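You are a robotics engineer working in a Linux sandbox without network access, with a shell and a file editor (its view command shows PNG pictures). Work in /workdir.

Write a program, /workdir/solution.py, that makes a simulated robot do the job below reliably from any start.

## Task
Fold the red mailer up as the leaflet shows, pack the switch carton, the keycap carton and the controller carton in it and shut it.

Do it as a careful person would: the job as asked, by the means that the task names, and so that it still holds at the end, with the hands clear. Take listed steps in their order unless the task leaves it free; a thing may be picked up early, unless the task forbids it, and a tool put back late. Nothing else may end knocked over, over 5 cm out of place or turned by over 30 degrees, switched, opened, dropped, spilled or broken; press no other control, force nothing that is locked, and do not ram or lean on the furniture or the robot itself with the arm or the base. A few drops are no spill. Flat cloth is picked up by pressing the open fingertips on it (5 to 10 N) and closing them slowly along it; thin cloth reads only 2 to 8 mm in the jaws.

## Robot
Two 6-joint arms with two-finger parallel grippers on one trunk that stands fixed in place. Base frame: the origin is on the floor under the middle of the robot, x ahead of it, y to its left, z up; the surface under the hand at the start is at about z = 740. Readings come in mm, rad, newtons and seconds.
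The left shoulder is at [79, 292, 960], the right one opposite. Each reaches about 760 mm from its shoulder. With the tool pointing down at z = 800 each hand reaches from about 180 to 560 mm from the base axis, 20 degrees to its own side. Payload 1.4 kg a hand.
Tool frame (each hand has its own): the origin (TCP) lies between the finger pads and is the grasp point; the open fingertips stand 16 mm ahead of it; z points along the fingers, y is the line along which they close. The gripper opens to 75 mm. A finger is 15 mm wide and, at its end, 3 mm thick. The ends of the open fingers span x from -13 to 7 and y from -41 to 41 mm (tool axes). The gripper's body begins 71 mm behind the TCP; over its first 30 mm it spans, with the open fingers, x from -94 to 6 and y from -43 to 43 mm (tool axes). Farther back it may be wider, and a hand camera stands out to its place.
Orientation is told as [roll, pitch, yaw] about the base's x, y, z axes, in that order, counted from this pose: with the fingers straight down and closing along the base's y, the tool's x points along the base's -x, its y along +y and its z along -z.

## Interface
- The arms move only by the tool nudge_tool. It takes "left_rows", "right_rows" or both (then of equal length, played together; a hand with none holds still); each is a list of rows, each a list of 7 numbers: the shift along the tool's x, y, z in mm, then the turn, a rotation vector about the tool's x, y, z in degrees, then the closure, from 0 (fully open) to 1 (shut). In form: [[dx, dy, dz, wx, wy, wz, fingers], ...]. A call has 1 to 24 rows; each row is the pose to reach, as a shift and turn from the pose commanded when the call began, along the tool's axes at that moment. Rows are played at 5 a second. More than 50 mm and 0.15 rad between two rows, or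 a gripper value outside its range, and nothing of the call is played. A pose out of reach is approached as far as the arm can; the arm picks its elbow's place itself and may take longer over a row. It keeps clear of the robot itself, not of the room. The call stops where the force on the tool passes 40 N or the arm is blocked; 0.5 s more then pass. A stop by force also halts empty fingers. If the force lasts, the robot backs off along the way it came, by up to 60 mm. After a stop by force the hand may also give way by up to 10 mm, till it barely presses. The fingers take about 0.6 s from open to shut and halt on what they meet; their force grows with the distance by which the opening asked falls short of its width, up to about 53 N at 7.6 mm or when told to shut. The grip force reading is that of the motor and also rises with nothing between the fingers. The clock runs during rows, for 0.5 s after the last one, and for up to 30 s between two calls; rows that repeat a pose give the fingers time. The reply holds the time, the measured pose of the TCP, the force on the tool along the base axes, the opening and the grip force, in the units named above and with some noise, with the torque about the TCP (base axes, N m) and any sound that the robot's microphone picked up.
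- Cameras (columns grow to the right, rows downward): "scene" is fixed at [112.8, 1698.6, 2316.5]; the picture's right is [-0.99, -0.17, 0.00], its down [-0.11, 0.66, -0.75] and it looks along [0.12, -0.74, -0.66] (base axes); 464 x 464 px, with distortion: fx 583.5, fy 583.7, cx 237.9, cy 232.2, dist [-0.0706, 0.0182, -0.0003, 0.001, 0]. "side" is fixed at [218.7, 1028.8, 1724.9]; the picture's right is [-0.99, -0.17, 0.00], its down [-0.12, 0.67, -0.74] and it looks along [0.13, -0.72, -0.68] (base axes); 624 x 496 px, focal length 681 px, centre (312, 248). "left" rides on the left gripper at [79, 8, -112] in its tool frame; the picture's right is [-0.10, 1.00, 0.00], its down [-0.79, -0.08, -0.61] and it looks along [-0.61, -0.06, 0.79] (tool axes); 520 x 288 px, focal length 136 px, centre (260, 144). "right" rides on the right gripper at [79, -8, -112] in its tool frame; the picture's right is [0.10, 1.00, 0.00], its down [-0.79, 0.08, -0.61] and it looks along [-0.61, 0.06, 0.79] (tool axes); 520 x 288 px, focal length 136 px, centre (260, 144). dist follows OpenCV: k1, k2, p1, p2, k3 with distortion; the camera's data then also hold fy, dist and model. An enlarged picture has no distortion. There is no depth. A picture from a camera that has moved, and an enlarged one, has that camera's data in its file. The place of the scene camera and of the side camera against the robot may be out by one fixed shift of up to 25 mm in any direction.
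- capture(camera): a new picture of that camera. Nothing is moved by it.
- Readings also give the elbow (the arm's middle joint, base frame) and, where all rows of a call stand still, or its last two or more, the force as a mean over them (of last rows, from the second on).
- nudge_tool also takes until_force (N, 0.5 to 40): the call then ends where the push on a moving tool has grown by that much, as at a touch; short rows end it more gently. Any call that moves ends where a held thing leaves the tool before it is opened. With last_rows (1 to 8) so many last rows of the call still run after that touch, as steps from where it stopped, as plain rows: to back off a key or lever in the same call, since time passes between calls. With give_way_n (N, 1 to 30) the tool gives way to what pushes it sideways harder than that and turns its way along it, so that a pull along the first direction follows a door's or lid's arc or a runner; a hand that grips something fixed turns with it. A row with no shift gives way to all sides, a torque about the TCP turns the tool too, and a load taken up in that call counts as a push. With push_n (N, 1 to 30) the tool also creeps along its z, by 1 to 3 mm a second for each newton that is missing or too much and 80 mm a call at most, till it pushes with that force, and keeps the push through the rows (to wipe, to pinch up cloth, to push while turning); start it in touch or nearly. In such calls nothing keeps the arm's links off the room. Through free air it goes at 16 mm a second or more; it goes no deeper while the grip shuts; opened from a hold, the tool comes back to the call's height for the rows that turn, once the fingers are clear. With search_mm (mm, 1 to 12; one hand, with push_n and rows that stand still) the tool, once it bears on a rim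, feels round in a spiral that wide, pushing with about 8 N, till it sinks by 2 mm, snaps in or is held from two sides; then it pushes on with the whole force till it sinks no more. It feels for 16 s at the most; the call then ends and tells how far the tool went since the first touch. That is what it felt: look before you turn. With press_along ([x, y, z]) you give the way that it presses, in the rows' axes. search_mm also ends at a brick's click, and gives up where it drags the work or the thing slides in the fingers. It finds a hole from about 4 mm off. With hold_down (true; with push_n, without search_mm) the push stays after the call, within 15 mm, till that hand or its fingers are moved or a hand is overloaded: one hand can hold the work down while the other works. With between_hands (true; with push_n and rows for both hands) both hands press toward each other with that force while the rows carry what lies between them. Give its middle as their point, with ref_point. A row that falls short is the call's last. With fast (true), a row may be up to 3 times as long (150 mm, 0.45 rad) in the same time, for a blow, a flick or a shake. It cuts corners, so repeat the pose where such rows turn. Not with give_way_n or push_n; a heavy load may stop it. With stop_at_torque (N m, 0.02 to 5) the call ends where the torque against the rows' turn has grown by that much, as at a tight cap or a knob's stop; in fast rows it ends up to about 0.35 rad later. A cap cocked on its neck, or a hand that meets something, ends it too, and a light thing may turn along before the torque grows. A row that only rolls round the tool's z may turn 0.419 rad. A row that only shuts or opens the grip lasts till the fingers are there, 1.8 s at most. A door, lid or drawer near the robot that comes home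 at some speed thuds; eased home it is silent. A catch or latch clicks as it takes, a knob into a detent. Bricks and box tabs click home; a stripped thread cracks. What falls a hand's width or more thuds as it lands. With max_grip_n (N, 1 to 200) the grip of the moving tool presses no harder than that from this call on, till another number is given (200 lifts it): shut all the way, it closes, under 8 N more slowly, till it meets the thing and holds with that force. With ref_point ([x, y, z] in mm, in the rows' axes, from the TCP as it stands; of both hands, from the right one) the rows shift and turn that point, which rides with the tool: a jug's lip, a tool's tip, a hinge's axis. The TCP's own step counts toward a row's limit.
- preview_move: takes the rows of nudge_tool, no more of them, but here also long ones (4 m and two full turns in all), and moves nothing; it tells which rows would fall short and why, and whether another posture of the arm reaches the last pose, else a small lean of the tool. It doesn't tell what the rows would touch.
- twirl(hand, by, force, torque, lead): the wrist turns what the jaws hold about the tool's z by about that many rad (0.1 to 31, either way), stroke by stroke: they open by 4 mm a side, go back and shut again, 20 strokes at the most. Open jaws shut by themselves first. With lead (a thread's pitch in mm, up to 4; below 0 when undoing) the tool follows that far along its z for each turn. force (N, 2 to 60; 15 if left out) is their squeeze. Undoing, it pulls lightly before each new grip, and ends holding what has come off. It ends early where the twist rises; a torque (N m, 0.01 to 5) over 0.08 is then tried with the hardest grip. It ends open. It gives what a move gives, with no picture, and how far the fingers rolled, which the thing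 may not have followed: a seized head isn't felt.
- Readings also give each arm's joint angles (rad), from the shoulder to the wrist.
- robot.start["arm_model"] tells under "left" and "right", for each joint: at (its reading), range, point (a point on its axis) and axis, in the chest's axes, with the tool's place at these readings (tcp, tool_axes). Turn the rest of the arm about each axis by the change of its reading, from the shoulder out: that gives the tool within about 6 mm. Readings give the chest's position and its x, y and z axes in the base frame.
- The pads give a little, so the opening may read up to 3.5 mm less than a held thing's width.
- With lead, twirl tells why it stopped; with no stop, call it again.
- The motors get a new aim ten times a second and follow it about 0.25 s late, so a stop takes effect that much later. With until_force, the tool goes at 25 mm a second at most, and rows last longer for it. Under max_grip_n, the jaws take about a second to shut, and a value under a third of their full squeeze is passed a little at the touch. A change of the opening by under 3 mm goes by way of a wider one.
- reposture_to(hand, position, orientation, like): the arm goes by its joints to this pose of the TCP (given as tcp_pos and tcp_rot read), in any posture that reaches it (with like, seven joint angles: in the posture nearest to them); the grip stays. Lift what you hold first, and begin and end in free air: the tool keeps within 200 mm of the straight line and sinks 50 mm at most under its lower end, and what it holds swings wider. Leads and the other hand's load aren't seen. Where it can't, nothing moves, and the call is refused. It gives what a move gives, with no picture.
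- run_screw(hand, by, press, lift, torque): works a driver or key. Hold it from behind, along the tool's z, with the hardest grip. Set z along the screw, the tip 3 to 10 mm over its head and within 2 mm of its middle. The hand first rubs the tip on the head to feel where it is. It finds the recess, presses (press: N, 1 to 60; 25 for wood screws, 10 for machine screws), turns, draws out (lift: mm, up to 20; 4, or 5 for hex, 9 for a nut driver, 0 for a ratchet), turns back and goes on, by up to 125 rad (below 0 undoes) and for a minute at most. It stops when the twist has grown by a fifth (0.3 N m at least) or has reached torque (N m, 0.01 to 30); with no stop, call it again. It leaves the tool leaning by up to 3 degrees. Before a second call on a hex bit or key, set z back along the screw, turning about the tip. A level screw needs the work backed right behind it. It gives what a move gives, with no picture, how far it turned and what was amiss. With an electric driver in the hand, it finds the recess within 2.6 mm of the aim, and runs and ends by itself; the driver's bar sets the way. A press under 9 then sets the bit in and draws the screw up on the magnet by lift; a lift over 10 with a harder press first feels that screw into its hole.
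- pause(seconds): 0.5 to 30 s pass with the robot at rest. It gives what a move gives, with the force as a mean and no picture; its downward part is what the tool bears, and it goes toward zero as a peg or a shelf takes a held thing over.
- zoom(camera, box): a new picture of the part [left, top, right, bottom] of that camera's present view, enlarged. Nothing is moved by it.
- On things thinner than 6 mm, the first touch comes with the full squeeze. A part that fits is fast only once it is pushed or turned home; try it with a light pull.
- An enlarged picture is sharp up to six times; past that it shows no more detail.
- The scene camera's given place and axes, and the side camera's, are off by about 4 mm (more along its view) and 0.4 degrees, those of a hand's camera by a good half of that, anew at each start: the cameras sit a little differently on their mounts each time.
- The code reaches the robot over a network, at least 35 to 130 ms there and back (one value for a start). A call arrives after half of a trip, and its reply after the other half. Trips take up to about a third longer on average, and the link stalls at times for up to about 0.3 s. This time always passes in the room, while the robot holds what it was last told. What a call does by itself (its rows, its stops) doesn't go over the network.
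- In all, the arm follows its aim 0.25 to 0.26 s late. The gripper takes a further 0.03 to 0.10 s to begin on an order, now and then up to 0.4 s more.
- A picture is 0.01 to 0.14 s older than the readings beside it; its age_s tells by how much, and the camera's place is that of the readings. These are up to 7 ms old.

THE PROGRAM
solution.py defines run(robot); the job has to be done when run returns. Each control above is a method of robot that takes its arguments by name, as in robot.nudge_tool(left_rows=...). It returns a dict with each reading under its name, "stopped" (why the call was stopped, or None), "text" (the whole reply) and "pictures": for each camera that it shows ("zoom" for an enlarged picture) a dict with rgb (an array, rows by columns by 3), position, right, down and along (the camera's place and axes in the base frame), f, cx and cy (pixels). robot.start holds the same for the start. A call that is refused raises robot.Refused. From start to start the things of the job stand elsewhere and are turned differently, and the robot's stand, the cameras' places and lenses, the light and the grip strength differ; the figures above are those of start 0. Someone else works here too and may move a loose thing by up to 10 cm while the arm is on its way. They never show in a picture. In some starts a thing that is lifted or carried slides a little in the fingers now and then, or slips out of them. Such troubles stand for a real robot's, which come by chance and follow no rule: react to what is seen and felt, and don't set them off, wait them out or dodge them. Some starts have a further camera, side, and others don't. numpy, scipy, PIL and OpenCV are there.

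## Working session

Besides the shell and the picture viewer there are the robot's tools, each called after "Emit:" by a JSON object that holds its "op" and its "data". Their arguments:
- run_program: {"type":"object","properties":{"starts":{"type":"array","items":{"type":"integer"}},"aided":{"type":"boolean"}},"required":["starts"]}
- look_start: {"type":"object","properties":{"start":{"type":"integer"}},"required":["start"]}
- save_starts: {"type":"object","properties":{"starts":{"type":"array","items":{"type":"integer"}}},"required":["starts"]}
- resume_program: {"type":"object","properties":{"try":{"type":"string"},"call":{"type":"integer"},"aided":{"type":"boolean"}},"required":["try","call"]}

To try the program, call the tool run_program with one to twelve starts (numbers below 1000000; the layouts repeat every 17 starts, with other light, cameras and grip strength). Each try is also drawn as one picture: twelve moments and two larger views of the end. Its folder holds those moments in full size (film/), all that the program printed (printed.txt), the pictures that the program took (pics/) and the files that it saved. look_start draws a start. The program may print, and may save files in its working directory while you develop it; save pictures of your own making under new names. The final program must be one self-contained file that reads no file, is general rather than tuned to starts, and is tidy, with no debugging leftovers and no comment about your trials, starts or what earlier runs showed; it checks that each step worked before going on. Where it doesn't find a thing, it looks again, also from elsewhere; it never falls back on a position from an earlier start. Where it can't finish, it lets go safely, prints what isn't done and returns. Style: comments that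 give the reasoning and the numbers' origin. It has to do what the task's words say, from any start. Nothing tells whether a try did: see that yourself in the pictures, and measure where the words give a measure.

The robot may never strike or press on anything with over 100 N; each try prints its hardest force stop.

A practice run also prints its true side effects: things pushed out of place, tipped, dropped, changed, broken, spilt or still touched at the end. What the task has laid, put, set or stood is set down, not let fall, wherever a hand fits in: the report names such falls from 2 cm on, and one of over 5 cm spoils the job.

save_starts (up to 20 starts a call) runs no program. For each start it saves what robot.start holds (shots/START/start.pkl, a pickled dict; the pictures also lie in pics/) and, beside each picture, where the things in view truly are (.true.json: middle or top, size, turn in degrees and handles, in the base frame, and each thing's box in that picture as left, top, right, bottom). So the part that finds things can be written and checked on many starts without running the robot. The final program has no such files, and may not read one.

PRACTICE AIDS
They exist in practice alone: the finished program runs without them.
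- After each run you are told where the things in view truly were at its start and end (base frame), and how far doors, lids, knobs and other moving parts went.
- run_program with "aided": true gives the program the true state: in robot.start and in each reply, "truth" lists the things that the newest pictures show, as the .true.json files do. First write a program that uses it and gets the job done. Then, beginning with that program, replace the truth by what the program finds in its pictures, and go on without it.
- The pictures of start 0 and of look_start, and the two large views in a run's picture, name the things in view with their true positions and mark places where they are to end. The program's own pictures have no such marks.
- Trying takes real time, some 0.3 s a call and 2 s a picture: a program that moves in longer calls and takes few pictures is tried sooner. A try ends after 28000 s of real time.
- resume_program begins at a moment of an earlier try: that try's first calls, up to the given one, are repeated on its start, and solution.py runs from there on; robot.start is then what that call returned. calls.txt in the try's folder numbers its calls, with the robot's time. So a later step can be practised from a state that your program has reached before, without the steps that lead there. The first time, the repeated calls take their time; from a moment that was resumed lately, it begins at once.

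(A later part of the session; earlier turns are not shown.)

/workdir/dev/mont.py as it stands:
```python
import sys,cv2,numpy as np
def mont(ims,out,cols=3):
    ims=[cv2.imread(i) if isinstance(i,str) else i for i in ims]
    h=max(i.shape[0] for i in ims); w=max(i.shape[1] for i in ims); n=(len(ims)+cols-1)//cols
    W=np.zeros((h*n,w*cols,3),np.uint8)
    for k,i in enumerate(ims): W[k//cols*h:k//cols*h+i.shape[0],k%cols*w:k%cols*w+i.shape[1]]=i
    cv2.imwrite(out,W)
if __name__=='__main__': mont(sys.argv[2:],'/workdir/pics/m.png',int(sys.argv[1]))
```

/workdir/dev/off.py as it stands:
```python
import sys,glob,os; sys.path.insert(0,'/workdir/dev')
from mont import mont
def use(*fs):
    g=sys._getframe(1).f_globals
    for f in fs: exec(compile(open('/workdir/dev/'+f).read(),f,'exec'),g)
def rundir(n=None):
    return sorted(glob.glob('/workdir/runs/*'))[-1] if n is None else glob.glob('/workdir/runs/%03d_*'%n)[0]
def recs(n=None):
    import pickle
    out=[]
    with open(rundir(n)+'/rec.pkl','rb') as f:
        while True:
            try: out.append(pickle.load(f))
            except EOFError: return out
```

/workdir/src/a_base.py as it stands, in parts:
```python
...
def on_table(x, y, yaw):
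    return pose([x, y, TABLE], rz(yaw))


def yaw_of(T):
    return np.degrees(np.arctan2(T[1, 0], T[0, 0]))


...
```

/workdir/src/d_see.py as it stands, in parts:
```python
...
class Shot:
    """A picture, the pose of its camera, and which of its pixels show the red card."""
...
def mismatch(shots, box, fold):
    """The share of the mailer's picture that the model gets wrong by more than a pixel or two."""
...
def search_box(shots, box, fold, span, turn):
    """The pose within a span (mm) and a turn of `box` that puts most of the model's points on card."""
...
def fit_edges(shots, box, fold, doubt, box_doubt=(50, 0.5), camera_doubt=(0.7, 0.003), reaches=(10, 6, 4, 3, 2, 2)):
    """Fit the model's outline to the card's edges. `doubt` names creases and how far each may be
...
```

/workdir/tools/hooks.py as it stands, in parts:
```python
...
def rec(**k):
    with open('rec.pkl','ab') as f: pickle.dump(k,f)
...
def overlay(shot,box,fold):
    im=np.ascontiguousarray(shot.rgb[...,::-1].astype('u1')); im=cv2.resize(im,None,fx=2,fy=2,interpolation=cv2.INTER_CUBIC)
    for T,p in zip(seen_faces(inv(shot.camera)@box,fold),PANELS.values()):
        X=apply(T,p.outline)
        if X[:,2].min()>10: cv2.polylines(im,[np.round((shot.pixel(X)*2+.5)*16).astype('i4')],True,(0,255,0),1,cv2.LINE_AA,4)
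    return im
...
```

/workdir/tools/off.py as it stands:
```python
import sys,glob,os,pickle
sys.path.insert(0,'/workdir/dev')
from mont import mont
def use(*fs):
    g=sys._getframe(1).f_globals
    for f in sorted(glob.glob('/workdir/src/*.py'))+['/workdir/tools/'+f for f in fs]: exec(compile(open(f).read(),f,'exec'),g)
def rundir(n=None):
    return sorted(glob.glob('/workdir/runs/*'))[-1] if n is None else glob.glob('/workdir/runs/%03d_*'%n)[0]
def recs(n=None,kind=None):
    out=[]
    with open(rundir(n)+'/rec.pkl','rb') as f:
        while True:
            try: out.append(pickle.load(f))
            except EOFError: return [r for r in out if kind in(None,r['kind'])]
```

Emit:
{"op": "run_program", "data": {"starts": [0,2,7,14,4,16], "aided": true}}

```text
start 0: the program ran to its end; ended at 31 s after 27 calls; force stops 0; side effects: none; picture: runs/071_start0/film.png
truly, at the start (base frame, mm): red mailer middle [309.0, 72.0, 741.0], turned -105.0 degrees; switch carton middle [330.0, 392.0, 749.0], turned 172.0 degrees; red mailer inside top [313.0, 71.0, 743.0], turned -105.0 degrees; keycap carton middle [537.0, -183.0, 748.0], turned -163.0 degrees; controller carton middle [434.0, -224.0, 748.0], turned -14.0 degrees; red mailer left outer wall middle [340.0, 190.0, 741.0], turned to -0.0 degrees (shut 90.0, open 0.0); red mailer left back ear middle [414.0, 160.0, 741.0], turned to 0.0 degrees (shut 90.0, open 0.0); red mailer left wall top middle [349.0, 222.0, 741.0], turned to -0.0 degrees (shut 90.0, open 0.0); red mailer left inner wall middle [357.0, 252.0, 741.0], turned to -0.0 degrees (shut 90.0, open 0.0); red mailer left front ear middle [261.0, 201.0, 741.0], turned to -0.0 degrees (shut 90.0, open 0.0); red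 mailer back wall middle [387.0, 51.0, 741.0], turned to -0.0 degrees (shut 90.0, open 0.0); red mailer left lid wing middle [490.0, 131.0, 741.0], turned to 0.0 degrees (shut 90.0, open 0.0); red mailer right wall top middle [270.0, -78.0, 741.0], turned to -0.0 degrees (shut 90.0, open 0.0); red mailer right outer wall middle [278.0, -47.0, 741.0], turned to -0.0 degrees (shut 90.0, open 0.0); red mailer right inner wall middle [262.0, -108.0, 741.0], turned to -0.0 degrees (shut 90.0, open 0.0); red mailer front wall middle [232.0, 92.0, 741.0], turned to 0.0 degrees (shut 90.0, open 0.0)
truly, at the end (base frame, mm): red mailer middle [309.0, 72.0, 741.0], turned -105.0 degrees; switch carton middle [330.0, 392.0, 749.0], turned 172.0 degrees; red mailer inside top [313.0, 71.0, 743.0], turned -105.0 degrees; keycap carton middle [537.0, -183.0, 748.0], turned -163.0 degrees; controller carton middle [434.0, -224.0, 748.0], turned -14.0 degrees; red mailer left inner wall middle [357.0, 252.0, 741.0], turned to -0.0 degrees (shut 90.0, open 0.0); red mailer left wall top middle [349.0, 222.0, 741.0], turned to -0.0 degrees (shut 90.0, open 0.0); red mailer left outer wall middle [340.0, 190.0, 741.0], turned to -0.0 degrees (shut 90.0, open 0.0); red mailer left back ear middle [414.0, 160.0, 741.0], turned to 0.0 degrees (shut 90.0, open 0.0); red mailer left front ear middle [261.0, 201.0, 741.0], turned to -0.0 degrees (shut 90.0, open 0.0); red mailer left lid wing middle [490.0, 131.0, 741.0], turned to 0.0 degrees (shut 90.0, open 0.0); red mailer right inner wall middle [262.0, -108.0, 741.0], turned to -0.0 degrees (shut 90.0, open 0.0); red mailer right lid wing middle [437.0, -69.0, 741.0], turned to 0.0 degrees (shut 90.0, open 0.0); red mailer right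 back ear middle [357.0, -57.0, 741.0], turned to 0.0 degrees (shut 90.0, open 0.0); red mailer back wall middle [387.0, 51.0, 741.0], turned to -0.0 degrees (shut 90.0, open 0.0); red mailer right wall top middle [270.0, -78.0, 741.0], turned to -0.0 degrees (shut 90.0, open 0.0)
truly, parts that move: red mailer left outer wall turns from 90 (shut) to 0 (open) degrees: -0 at the start, -0 to -0 on the way, -0 at the end; red mailer left back ear turns from 90 (shut) to 0 (open) degrees: 0 at the start, 0 to 0 on the way, 0 at the end; red mailer left wall top turns from 90 (shut) to 0 (open) degrees: -0 at the start, -0 to -0 on the way, -0 at the end; red mailer left inner wall turns from 90 (shut) to 0 (open) degrees: -0 at the start, -0 to -0 on the way, -0 at the end; red mailer left front ear turns from 90 (shut) to 0 (open) degrees: -0 at the start, -0 to -0 on the way, -0 at the end; red mailer back wall turns from 90 (shut) to 0 (open) degrees: -0 at the start, -0 to -0 on the way, -0 at the end; red mailer left lid wing turns from 90 (shut) to 0 (open) degrees: 0 at the start, 0 to 0 on the way, 0 at the end; red mailer right wall top turns from 90 (shut) to 0 (open) degrees: -0 at the start, -0 to -0 on the way, -0 at the end

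start 2: the program ran to its end; ended at 30 s after 27 calls; force stops 0; side effects: none; picture: runs/071_start2/film.png
truly, at the start (base frame, mm): red mailer middle [439.0, 47.0, 741.0], turned -107.0 degrees; switch carton middle [582.0, 276.0, 749.0], turned 173.0 degrees; red mailer inside top [443.0, 46.0, 743.0], turned -107.0 degrees; keycap carton middle [680.0, -217.0, 748.0], turned -28.0 degrees; controller carton middle [452.0, -271.0, 748.0], turned 31.0 degrees; red mailer front wall middle [362.0, 71.0, 741.0], turned to 0.0 degrees (shut 90.0, open 0.0); red mailer right inner wall middle [383.0, -131.0, 741.0], turned to -0.0 degrees (shut 90.0, open 0.0); red mailer right front ear middle [330.0, -37.0, 741.0], turned to -0.0 degrees (shut 90.0, open 0.0); red mailer right wall top middle [393.0, -101.0, 741.0], turned to -0.0 degrees (shut 90.0, open 0.0); red mailer right outer wall middle [402.0, -70.0, 741.0], turned to -0.0 degrees (shut 90.0, open 0.0); red mailer left front ear middle [397.0, 178.0, 741.0], turned to -0.0 degrees (shut 90.0, open 0.0); red mailer left outer wall middle [475.0, 164.0, 741.0], turned to -0.0 degrees (shut 90.0, open 0.0); red mailer right back ear middle [481.0, -84.0, 741.0], turned to 0.0 degrees (shut 90.0, open 0.0); red mailer left wall top middle [485.0, 195.0, 741.0], turned to -0.0 degrees (shut 90.0, open 0.0); red mailer back wall middle [516.0, 23.0, 741.0], turned to -0.0 degrees (shut 90.0, open 0.0); red mailer left inner wall middle [494.0, 225.0, 741.0], turned to -0.0 degrees (shut 90.0, open 0.0)
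truly, at the end (base frame, mm): red mailer middle [439.0, 47.0, 741.0], turned -107.0 degrees; switch carton middle [582.0, 276.0, 749.0], turned 173.0 degrees; red mailer inside top [443.0, 46.0, 743.0], turned -107.0 degrees; keycap carton middle [680.0, -217.0, 748.0], turned -28.0 degrees; controller carton middle [452.0, -271.0, 748.0], turned 31.0 degrees; red mailer left front ear middle [397.0, 178.0, 741.0], turned to -0.0 degrees (shut 90.0, open 0.0); red mailer right inner wall middle [383.0, -131.0, 741.0], turned to -0.0 degrees (shut 90.0, open 0.0); red mailer left wall top middle [485.0, 195.0, 741.0], turned to -0.0 degrees (shut 90.0, open 0.0); red mailer left inner wall middle [494.0, 225.0, 741.0], turned to -0.0 degrees (shut 90.0, open 0.0); red mailer left outer wall middle [475.0, 164.0, 741.0], turned to -0.0 degrees (shut 90.0, open 0.0); red mailer right wall top middle [393.0, -101.0, 741.0], turned to -0.0 degrees (shut 90.0, open 0.0); red mailer front wall middle [362.0, 71.0, 741.0], turned to 0.0 degrees (shut 90.0, open 0.0); red mailer right outer wall middle [402.0, -70.0, 741.0], turned to -0.0 degrees (shut 90.0, open 0.0); red mailer right back ear middle [481.0, -84.0, 741.0], turned to 0.0 degrees (shut 90.0, open 0.0); red mailer left back ear middle [548.0, 131.0, 741.0], turned to 0.0 degrees (shut 90.0, open 0.0); red mailer right front ear middle [330.0, -37.0, 741.0], turned to -0.0 degrees (shut 90.0, open 0.0)
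truly, parts that move: red mailer front wall turns from 90 (shut) to 0 (open) degrees: 0 at the start, 0 to 0 on the way, 0 at the end; red mailer right inner wall turns from 90 (shut) to 0 (open) degrees: -0 at the start, -0 to -0 on the way, -0 at the end; red mailer right front ear turns from 90 (shut) to 0 (open) degrees: -0 at the start, -0 to -0 on the way, -0 at the end; red mailer right wall top turns from 90 (shut) to 0 (open) degrees: -0 at the start, -0 to -0 on the way, -0 at the end; red mailer right outer wall turns from 90 (shut) to 0 (open) degrees: -0 at the start, -0 to -0 on the way, -0 at the end; red mailer left front ear turns from 90 (shut) to 0 (open) degrees: -0 at the start, -0 to -0 on the way, -0 at the end; red mailer left outer wall turns from 90 (shut) to 0 (open) degrees: -0 at the start, -0 to -0 on the way, -0 at the end; red mailer right back ear turns from 90 (shut) to 0 (open) degrees: 0 at the start, 0 to 0 on the way, 0 at the end

start 7: the program ran to its end; ended at 32 s after 27 calls; force stops 0; side effects: none; picture: runs/071_start7/film.png
truly, at the start (base frame, mm): red mailer middle [390.0, -100.0, 741.0], turned 30.0 degrees; switch carton middle [564.0, 121.0, 749.0], turned -76.0 degrees; red mailer inside top [388.0, -97.0, 743.0], turned 30.0 degrees; keycap carton middle [475.0, -419.0, 748.0], turned -166.0 degrees; controller carton middle [343.0, -302.0, 748.0], turned -64.0 degrees; red mailer left front ear middle [331.0, -224.0, 741.0], turned to -0.0 degrees (shut 90.0, open 0.0); red mailer left inner wall middle [228.0, -192.0, 741.0], turned to -0.0 degrees (shut 90.0, open 0.0); red mailer left wall top middle [255.0, -177.0, 741.0], turned to -0.0 degrees (shut 90.0, open 0.0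); red mailer left outer wall middle [283.0, -161.0, 741.0], turned to -0.0 degrees (shut 90.0, open 0.0); red mailer front wall middle [429.0, -170.0, 741.0], turned to 0.0 degrees (shut 90.0, open 0.0); red mailer left back ear middle [253.0, -87.0, 741.0], turned to 0.0 degrees (shut 90.0, open 0.0); red mailer tuck flap middle [274.0, 104.0, 741.0], turned to -0.0 degrees (shut 90.0, open 0.0); red mailer right lid wing middle [401.0, 90.0, 741.0], turned to 0.0 degrees (shut 90.0, open 0.0); red mailer back wall middle [350.0, -30.0, 741.0], turned to -0.0 degrees (shut 90.0, open 0.0); red mailer right front ear middle [527.0, -114.0, 741.0], turned to -0.0 degrees (shut 90.0, open 0.0); red mailer left lid wing middle [221.0, -12.0, 741.0], turned to 0.0 degrees (shut 90.0, open 0.0)
truly, at the end (base frame, mm): red mailer middle [390.0, -100.0, 741.0], turned 30.0 degrees; switch carton middle [564.0, 121.0, 749.0], turned -76.0 degrees; red mailer inside top [388.0, -97.0, 743.0], turned 30.0 degrees; keycap carton middle [475.0, -419.0, 748.0], turned -166.0 degrees; controller carton middle [343.0, -302.0, 748.0], turned -64.0 degrees; red mailer left front ear middle [331.0, -224.0, 741.0], turned to -0.0 degrees (shut 90.0, open 0.0); red mailer front wall middle [429.0, -170.0, 741.0], turned to 0.0 degrees (shut 90.0, open 0.0); red mailer left outer wall middle [283.0, -161.0, 741.0], turned to -0.0 degrees (shut 90.0, open 0.0); red mailer left wall top middle [255.0, -177.0, 741.0], turned to -0.0 degrees (shut 90.0, open 0.0); red mailer right lid wing middle [401.0, 90.0, 741.0], turned to 0.0 degrees (shut 90.0, open 0.0); red mailer left inner wall middle [228.0, -192.0, 741.0], turned to -0.0 degrees (shut 90.0, open 0.0); red mailer tuck flap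 middle [274.0, 104.0, 741.0], turned to -0.0 degrees (shut 90.0, open 0.0); red mailer right front ear middle [527.0, -114.0, 741.0], turned to -0.0 degrees (shut 90.0, open 0.0); red mailer left back ear middle [253.0, -87.0, 741.0], turned to 0.0 degrees (shut 90.0, open 0.0); red mailer lid middle [311.0, 39.0, 741.0], turned to -0.0 degrees (shut 90.0, open 0.0); red mailer back wall middle [350.0, -30.0, 741.0], turned to -0.0 degrees (shut 90.0, open 0.0)
truly, parts that move: red mailer left front ear turns from 90 (shut) to 0 (open) degrees: -0 at the start, -0 to -0 on the way, -0 at the end; red mailer left inner wall turns from 90 (shut) to 0 (open) degrees: -0 at the start, -0 to -0 on the way, -0 at the end; red mailer left wall top turns from 90 (shut) to 0 (open) degrees: -0 at the start, -0 to -0 on the way, -0 at the end; red mailer left outer wall turns from 90 (shut) to 0 (open) degrees: -0 at the start, -0 to -0 on the way, -0 at the end; red mailer front wall turns from 90 (shut) to 0 (open) degrees: 0 at the start, 0 to 0 on the way, 0 at the end; red mailer left back ear turns from 90 (shut) to 0 (open) degrees: 0 at the start, 0 to 0 on the way, 0 at the end; red mailer tuck flap turns from 90 (shut) to 0 (open) degrees: -0 at the start, -0 to -0 on the way, -0 at the end; red mailer right lid wing turns from 90 (shut) to 0 (open) degrees: 0 at the start, 0 to 0 on the way, 0 at the end

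start 14: the program ran to its end; ended at 31 s after 27 calls; force stops 0; side effects: none; picture: runs/071_start14/film.png
truly, at the start (base frame, mm): red mailer middle [320.0, -44.0, 741.0], turned -111.0 degrees; switch carton middle [536.0, 284.0, 749.0], turned 168.0 degrees; red mailer inside top [324.0, -45.0, 743.0], turned -111.0 degrees; keycap carton middle [541.0, -280.0, 748.0], turned -1.0 degrees; controller carton middle [357.0, -327.0, 748.0], turned -106.0 degrees; red mailer right back ear middle [353.0, -177.0, 741.0], turned to 0.0 degrees (shut 90.0, open 0.0); red mailer right wall top middle [264.0, -188.0, 741.0], turned to -0.0 degrees (shut 90.0, open 0.0); red mailer right outer wall middle [276.0, -158.0, 741.0], turned to -0.0 degrees (shut 90.0, open 0.0); red mailer right inner wall middle [253.0, -217.0, 741.0], turned to -0.0 degrees (shut 90.0, open 0.0); red mailer right lid wing middle [432.0, -198.0, 741.0], turned to 0.0 degrees (shut 90.0, open 0.0); red mailer front wall middle [246.0, -15.0, 741.0], turned to 0.0 degrees (shut 90.0, open 0.0); red mailer left front ear middle [288.0, 90.0, 741.0], turned to -0.0 degrees (shut 90.0, open 0.0); red mailer back wall middle [396.0, -73.0, 741.0], turned to -0.0 degrees (shut 90.0, open 0.0); red mailer left outer wall middle [365.0, 70.0, 741.0], turned to -0.0 degrees (shut 90.0, open 0.0); red mailer right front ear middle [206.0, -120.0, 741.0], turned to -0.0 degrees (shut 90.0, open 0.0); red mailer left wall top middle [377.0, 100.0, 741.0], turned to -0.0 degrees (shut 90.0, open 0.0)
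truly, at the end (base frame, mm): red mailer middle [320.0, -44.0, 741.0], turned -111.0 degrees; switch carton middle [536.0, 284.0, 749.0], turned 168.0 degrees; red mailer inside top [324.0, -45.0, 743.0], turned -111.0 degrees; keycap carton middle [541.0, -280.0, 748.0], turned -1.0 degrees; controller carton middle [357.0, -327.0, 748.0], turned -106.0 degrees; red mailer right back ear middle [353.0, -177.0, 741.0], turned to 0.0 degrees (shut 90.0, open 0.0); red mailer right lid wing middle [432.0, -198.0, 741.0], turned to 0.0 degrees (shut 90.0, open 0.0); red mailer left inner wall middle [388.0, 130.0, 741.0], turned to -0.0 degrees (shut 90.0, open 0.0); red mailer right wall top middle [264.0, -188.0, 741.0], turned to -0.0 degrees (shut 90.0, open 0.0); red mailer right inner wall middle [253.0, -217.0, 741.0], turned to -0.0 degrees (shut 90.0, open 0.0); red mailer right outer wall middle [276.0, -158.0, 741.0], turned to -0.0 degrees (shut 90.0, open 0.0); red mailer left wall top middle [377.0, 100.0, 741.0], turned to -0.0 degrees (shut 90.0, open 0.0); red mailer lid middle [469.0, -102.0, 741.0], turned to -0.0 degrees (shut 90.0, open 0.0); red mailer back wall middle [396.0, -73.0, 741.0], turned to -0.0 degrees (shut 90.0, open 0.0); red mailer left outer wall middle [365.0, 70.0, 741.0], turned to -0.0 degrees (shut 90.0, open 0.0); red mailer left front ear middle [288.0, 90.0, 741.0], turned to -0.0 degrees (shut 90.0, open 0.0)
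truly, parts that move: red mailer right back ear turns from 90 (shut) to 0 (open) degrees: 0 at the start, 0 to 0 on the way, 0 at the end; red mailer right wall top turns from 90 (shut) to 0 (open) degrees: -0 at the start, -0 to -0 on the way, -0 at the end; red mailer right outer wall turns from 90 (shut) to 0 (open) degrees: -0 at the start, -0 to -0 on the way, -0 at the end; red mailer right inner wall turns from 90 (shut) to 0 (open) degrees: -0 at the start, -0 to -0 on the way, -0 at the end; red mailer right lid wing turns from 90 (shut) to 0 (open) degrees: 0 at the start, 0 to 0 on the way, 0 at the end; red mailer front wall turns from 90 (shut) to 0 (open) degrees: 0 at the start, 0 to 0 on the way, 0 at the end; red mailer left front ear turns from 90 (shut) to 0 (open) degrees: -0 at the start, -0 to -0 on the way, -0 at the end; red mailer back wall turns from 90 (shut) to 0 (open) degrees: -0 at the start, -0 to -0 on the way, -0 at the end

start 4: the program ran to its end; ended at 31 s after 27 calls; force stops 0; side effects: none; picture: runs/071_start4/film.png
truly, at the start (base frame, mm): red mailer middle [339.0, -17.0, 741.0], turned -67.0 degrees; switch carton middle [428.0, 232.0, 749.0], turned -150.0 degrees; red mailer inside top [343.0, -16.0, 743.0], turned -67.0 degrees; keycap carton middle [439.0, -286.0, 748.0], turned 158.0 degrees; controller carton middle [204.0, -381.0, 748.0], turned 86.0 degrees; red mailer left outer wall middle [291.0, 95.0, 741.0], turned to -0.0 degrees (shut 90.0, open 0.0); red mailer left front ear middle [222.0, 55.0, 741.0], turned to -0.0 degrees (shut 90.0, open 0.0); red mailer left wall top middle [278.0, 125.0, 741.0], turned to -0.0 degrees (shut 90.0, open 0.0); red mailer right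 front ear middle [311.0, -152.0, 741.0], turned to -0.0 degrees (shut 90.0, open 0.0); red mailer right inner wall middle [413.0, -189.0, 741.0], turned to -0.0 degrees (shut 90.0, open 0.0); red mailer right wall top middle [400.0, -160.0, 741.0], turned to -0.0 degrees (shut 90.0, open 0.0); red mailer front wall middle [266.0, -49.0, 741.0], turned to 0.0 degrees (shut 90.0, open 0.0); red mailer left inner wall middle [266.0, 154.0, 741.0], turned to -0.0 degrees (shut 90.0, open 0.0); red mailer right outer wall middle [388.0, -130.0, 741.0], turned to -0.0 degrees (shut 90.0, open 0.0); red mailer left back ear middle [368.0, 117.0, 741.0], turned to 0.0 degrees (shut 90.0, open 0.0); red mailer back wall middle [414.0, 15.0, 741.0], turned to -0.0 degrees (shut 90.0, open 0.0)
truly, at the end (base frame, mm): red mailer middle [339.0, -17.0, 741.0], turned -67.0 degrees; switch carton middle [428.0, 232.0, 749.0], turned -150.0 degrees; red mailer inside top [343.0, -16.0, 743.0], turned -67.0 degrees; keycap carton middle [439.0, -286.0, 748.0], turned 158.0 degrees; controller carton middle [204.0, -381.0, 748.0], turned 86.0 degrees; red mailer right inner wall middle [413.0, -189.0, 741.0], turned to -0.0 degrees (shut 90.0, open 0.0); red mailer right wall top middle [400.0, -160.0, 741.0], turned to -0.0 degrees (shut 90.0, open 0.0); red mailer right front ear middle [311.0, -152.0, 741.0], turned to -0.0 degrees (shut 90.0, open 0.0); red mailer right outer wall middle [388.0, -130.0, 741.0], turned to -0.0 degrees (shut 90.0, open 0.0); red mailer left lid wing middle [446.0, 140.0, 741.0], turned to 0.0 degrees (shut 90.0, open 0.0); red mailer left back ear middle [368.0, 117.0, 741.0], turned to 0.0 degrees (shut 90.0, open 0.0); red mailer left inner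 wall middle [266.0, 154.0, 741.0], turned to -0.0 degrees (shut 90.0, open 0.0); red mailer left wall top middle [278.0, 125.0, 741.0], turned to -0.0 degrees (shut 90.0, open 0.0); red mailer left outer wall middle [291.0, 95.0, 741.0], turned to -0.0 degrees (shut 90.0, open 0.0); red mailer right back ear middle [456.0, -89.0, 741.0], turned to 0.0 degrees (shut 90.0, open 0.0); red mailer front wall middle [266.0, -49.0, 741.0], turned to 0.0 degrees (shut 90.0, open 0.0)
truly, parts that move: red mailer left outer wall turns from 90 (shut) to 0 (open) degrees: -0 at the start, -0 to -0 on the way, -0 at the end; red mailer left front ear turns from 90 (shut) to 0 (open) degrees: -0 at the start, -0 to -0 on the way, -0 at the end; red mailer left wall top turns from 90 (shut) to 0 (open) degrees: -0 at the start, -0 to -0 on the way, -0 at the end; red mailer right front ear turns from 90 (shut) to 0 (open) degrees: -0 at the start, -0 to -0 on the way, -0 at the end; red mailer right inner wall turns from 90 (shut) to 0 (open) degrees: -0 at the start, -0 to -0 on the way, -0 at the end; red mailer right wall top turns from 90 (shut) to 0 (open) degrees: -0 at the start, -0 to -0 on the way, -0 at the end; red mailer front wall turns from 90 (shut) to 0 (open) degrees: 0 at the start, 0 to 0 on the way, 0 at the end; red mailer left inner wall turns from 90 (shut) to 0 (open) degrees: -0 at the start, -0 to -0 on the way, -0 at the end

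start 16: the program ran to its end; ended at 30 s after 27 calls; force stops 0; side effects: none; picture: runs/071_start16/film.png
truly, at the start (base frame, mm): red mailer middle [352.0, 54.0, 741.0], turned -105.0 degrees; switch carton middle [611.0, 299.0, 749.0], turned -78.0 degrees; red mailer inside top [356.0, 53.0, 743.0], turned -105.0 degrees; keycap carton middle [521.0, -307.0, 748.0], turned 53.0 degrees; controller carton middle [425.0, -283.0, 748.0], turned 36.0 degrees; red mailer right inner wall middle [303.0, -126.0, 741.0], turned to -0.0 degrees (shut 90.0, open 0.0); red mailer right wall top middle [311.0, -96.0, 741.0], turned to -0.0 degrees (shut 90.0, open 0.0); red mailer right back ear middle [399.0, -75.0, 741.0], turned to 0.0 degrees (shut 90.0, open 0.0); red mailer right outer wall middle [320.0, -65.0, 741.0], turned to -0.0 degrees (shut 90.0, open 0.0); red mailer right lid wing middle [479.0, -88.0, 741.0], turned to 0.0 degrees (shut 90.0, open 0.0); red mailer left front ear middle [305.0, 183.0, 741.0], turned to -0.0 degrees (shut 90.0, open 0.0); red mailer front wall middle [274.0, 75.0, 741.0], turned to 0.0 degrees (shut 90.0, open 0.0); red mailer left outer wall middle [384.0, 172.0, 741.0], turned to -0.0 degrees (shut 90.0, open 0.0); red mailer right front ear middle [246.0, -34.0, 741.0], turned to -0.0 degrees (shut 90.0, open 0.0); red mailer left wall top middle [392.0, 203.0, 741.0], turned to -0.0 degrees (shut 90.0, open 0.0); red mailer left inner wall middle [400.0, 234.0, 741.0], turned to -0.0 degrees (shut 90.0, open 0.0)
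truly, at the end (base frame, mm): red mailer middle [352.0, 54.0, 741.0], turned -105.0 degrees; switch carton middle [611.0, 299.0, 749.0], turned -78.0 degrees; red mailer inside top [356.0, 53.0, 743.0], turned -105.0 degrees; keycap carton middle [521.0, -307.0, 748.0], turned 53.0 degrees; controller carton middle [425.0, -283.0, 748.0], turned 36.0 degrees; red mailer left inner wall middle [400.0, 234.0, 741.0], turned to -0.0 degrees (shut 90.0, open 0.0); red mailer left wall top middle [392.0, 203.0, 741.0], turned to -0.0 degrees (shut 90.0, open 0.0); red mailer left outer wall middle [384.0, 172.0, 741.0], turned to -0.0 degrees (shut 90.0, open 0.0); red mailer left front ear middle [305.0, 183.0, 741.0], turned to -0.0 degrees (shut 90.0, open 0.0); red mailer left back ear middle [457.0, 142.0, 741.0], turned to 0.0 degrees (shut 90.0, open 0.0); red mailer right inner wall middle [303.0, -126.0, 741.0], turned to -0.0 degrees (shut 90.0, open 0.0); red mailer right wall top middle [311.0, -96.0, 741.0], turned to -0.0 degrees (shut 90.0, open 0.0); red mailer right back ear middle [399.0, -75.0, 741.0], turned to 0.0 degrees (shut 90.0, open 0.0); red mailer right lid wing middle [479.0, -88.0, 741.0], turned to 0.0 degrees (shut 90.0, open 0.0); red mailer right outer wall middle [320.0, -65.0, 741.0], turned to -0.0 degrees (shut 90.0, open 0.0); red mailer front wall middle [274.0, 75.0, 741.0], turned to 0.0 degrees (shut 90.0, open 0.0)
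truly, parts that move: red mailer right inner wall turns from 90 (shut) to 0 (open) degrees: -0 at the start, -0 to -0 on the way, -0 at the end; red mailer right wall top turns from 90 (shut) to 0 (open) degrees: -0 at the start, -0 to -0 on the way, -0 at the end; red mailer right back ear turns from 90 (shut) to 0 (open) degrees: 0 at the start, 0 to 0 on the way, 0 at the end; red mailer right outer wall turns from 90 (shut) to 0 (open) degrees: -0 at the start, -0 to -0 on the way, -0 at the end; red mailer right lid wing turns from 90 (shut) to 0 (open) degrees: 0 at the start, 0 to 0 on the way, 0 at the end; red mailer left front ear turns from 90 (shut) to 0 (open) degrees: -0 at the start, -0 to -0 on the way, -0 at the end; red mailer front wall turns from 90 (shut) to 0 (open) degrees: 0 at the start, 0 to 0 on the way, 0 at the end; red mailer left outer wall turns from 90 (shut) to 0 (open) degrees: -0 at the start, -0 to -0 on the way, -0 at the end
```

```bash
cd /workdir; for d in $(ls -d runs/* | tail -6); do echo $d; cat $d/log.txt | cut -c1-200; done
```

```text
runs/071_start0
  centre left True [3.0, 2.2, 0.2]
  centre right True [2.1, 0.1, -5.0]
  no blank right 12
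  no blank left 14
  no blank right 15
  no blank right 18
  no blank left 20
  no blank right 21
  no blank right 24
  no blank right 27
XX calibrate  call 27 Trouble('the flat mailer was not seen well enough')
EXC Trouble('the flat mailer was not seen well enough') [('run', 851), ('run', 834), ('g', 811), ('calibrate', 703)]
real time 60.1 cpu 10.6
runs/071_start14
  centre left True [-2.4, -0.3, 2.2]
  centre right True [1.3, 0.4, 0.5]
  no blank right 9
  no blank right 12
  no blank right 15
  no blank left 17
  no blank right 18
  no blank left 20
  no blank right 21
  no blank left 23
  no blank right 24
  no blank right 27
XX calibrate  call 27 Trouble('the flat mailer was not seen well enough')
EXC Trouble('the flat mailer was not seen well enough') [('run', 851), ('run', 834), ('g', 811), ('calibrate', 703)]
real time 61.39 cpu 10.59
runs/071_start16
  centre left True [-1.8, -0.5, 0.7]
  centre right True [0.3, 0.9, -2.8]
  no blank right 12
  no blank left 14
  no blank right 15
  no blank left 17
  no blank right 18
  no blank left 20
  no blank right 21
  no blank left 23
XX calibrate  call 27 Trouble('the flat mailer was not seen well enough')
EXC Trouble('the flat mailer was not seen well enough') [('run', 851), ('run', 834), ('g', 811), ('calibrate', 703)]
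real time 52.48 cpu 10.55
runs/071_start2
  centre left True [2.1, 1.7, -1.5]
  no blank left 4
  centre right True [-5.4, -0.6, 1.8]
  no blank right 6
  no blank right 9
  no blank right 12
  no blank right 15
  no blank right 18
  no blank right 21
  no blank right 24
  no blank right 27
XX calibrate  call 27 Trouble('the flat mailer was not seen well enough')
EXC Trouble('the flat mailer was not seen well enough') [('run', 851), ('run', 834), ('g', 811), ('calibrate', 703)]
real time 51.56 cpu 10.09
runs/071_start4
  centre left True [-1.2, -0.1, -2.6]
  no blank left 4
  centre right True [-0.2, 0.1, 0.1]
  no blank right 9
  no blank left 14
  no blank left 17
  no blank right 18
  no blank left 20
  no blank right 21
  no blank left 23
  no blank right 24
  no blank left 26
  no blank right 27
XX calibrate  call 27 Trouble('the flat mailer was not seen well enough')
EXC Trouble('the flat mailer was not seen well enough') [('run', 851), ('run', 834), ('g', 811), ('calibrate', 703)]
real time 59.56 cpu 10.21
runs/071_start7
  centre left True [-2.0, -1.5, 1.0]
  centre right True [-1.1, -1.9, -2.1]
  no blank right 6
  no blank left 8
  no blank right 9
  no blank right 12
  no blank left 17
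  no blank right 18
  no blank left 20
  no blank left 23
  no blank right 24
  no blank left 26
XX calibrate  call 27 Trouble('the flat mailer was not seen well enough')
EXC Trouble('the flat mailer was not seen well enough') [('run', 851), ('run', 834), ('g', 811), ('calibrate', 703)]
real time 58.82 cpu 10.0
```

```bash
cd /workdir; for d in runs/071_*; do echo $d $(stat -c %y $d/log.txt $d/calls.txt $d/film.png| cut -c12-19) ; done; ls runs/071_start0 runs/071_start0/pics | head -30
cat >> tools/off.py <<'EOF'
def load(d,kind=None):
    out=[]
    with open((glob.glob('/workdir/runs/'+d+'*') or [d])[0]+'/rec.pkl' if not os.path.exists('/workdir/runs/'+d) else '/workdir/runs/'+d+'/rec.pkl','rb') as f:
        while True:
            try: out.append(pickle.load(f))
            except EOFError: return [r for r in out if kind in(None,r['kind'])]
EOF
cat > tools/t4.py <<'EOF'
from off import *
use('hooks.py')
ims=[]
for r in load(sys.argv[1],'shot'):
    if r['pic']['rgb'].shape[:2]!=(288,520) or r['pic']['f']>200: continue
    shot=Shot(r['pic'],r['camera'])
    guess = search_box([shot], on_table(360, 0, 0), {}, 200, 180)
    fit = fit_edges([shot], guess, {}, {}, (0.01, 1e-5), (30, 0.1), (24, 16, 12, 8, 5, 3, 2, 2, 2))
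    shot.camera=fit.cameras[0]
    print(r['call'],r['hand'],guess[:2,3].round(),round(yaw_of(guess)),fit.points,round(fit.scatter,2),round(mismatch([shot],fit.box,{}),3))
    ims.append(cv2.resize(overlay(shot,fit.box,{}),None,fx=.5,fy=.5,interpolation=cv2.INTER_AREA))
mont(ims,'/workdir/pics/m.png',4)
EOF
cd tools; python3 t4.py 071_start14
```

```text
runs/071_start0 21:44:35 00:00:00 00:00:00
runs/071_start14 21:44:36 00:00:00 00:00:00
runs/071_start16 21:45:04 00:00:00 00:00:00
runs/071_start2 21:45:06 00:00:00 00:00:00
runs/071_start4 21:44:35 00:00:00 00:00:00
runs/071_start7 21:44:31 00:00:00 00:00:00
runs/071_start0:
calls.txt
film
film.png
log.txt
pics
printed.txt
rec.pkl
solution.py

runs/071_start0/pics:
000_left.json
000_left.png
000_right.json
000_right.png
000_scene.json
000_scene.png
000_side.json
000_side.png
003_zoom.json
003_zoom.png
004_left.json
004_left.png
005_zoom.json
005_zoom.png
006_right.json
006_right.png
009_left.json
009_left.png
010_right.json
4 left [320. -51.] -109 288 0.06 0.005
6 right [322. -42.] -115 267 0.06 0.003
8 left [320. -49.] -108 271 0.06 0.006
9 right [409. -44.] 128 49 1.18 0.112
11 left [318. -53.] -110 282 0.06 0.006
12 right [ 373. -120.] 15 76 0.75 0.379
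14 left [316. -51.] -110 341 0.07 0.008
15 right [ 338. -116.] 3 78 0.88 0.215
17 left [ 344. -113.] 8 76 0.6 0.173
18 right [336. -89.] -3 44 0.85 1.645
20 left [393. -20.] 140 66 0.37 0.263
21 right [ 378. -113.] 16 49 0.83 0.31
23 left [ 356. -118.] 8 19 1.61 0.202
24 right [349. -87.] 0 45 0.51 3.365
26 left [324. -49.] -110 225 0.05 0.003
27 right [409. -24.] 122 58 0.83 0.141
```

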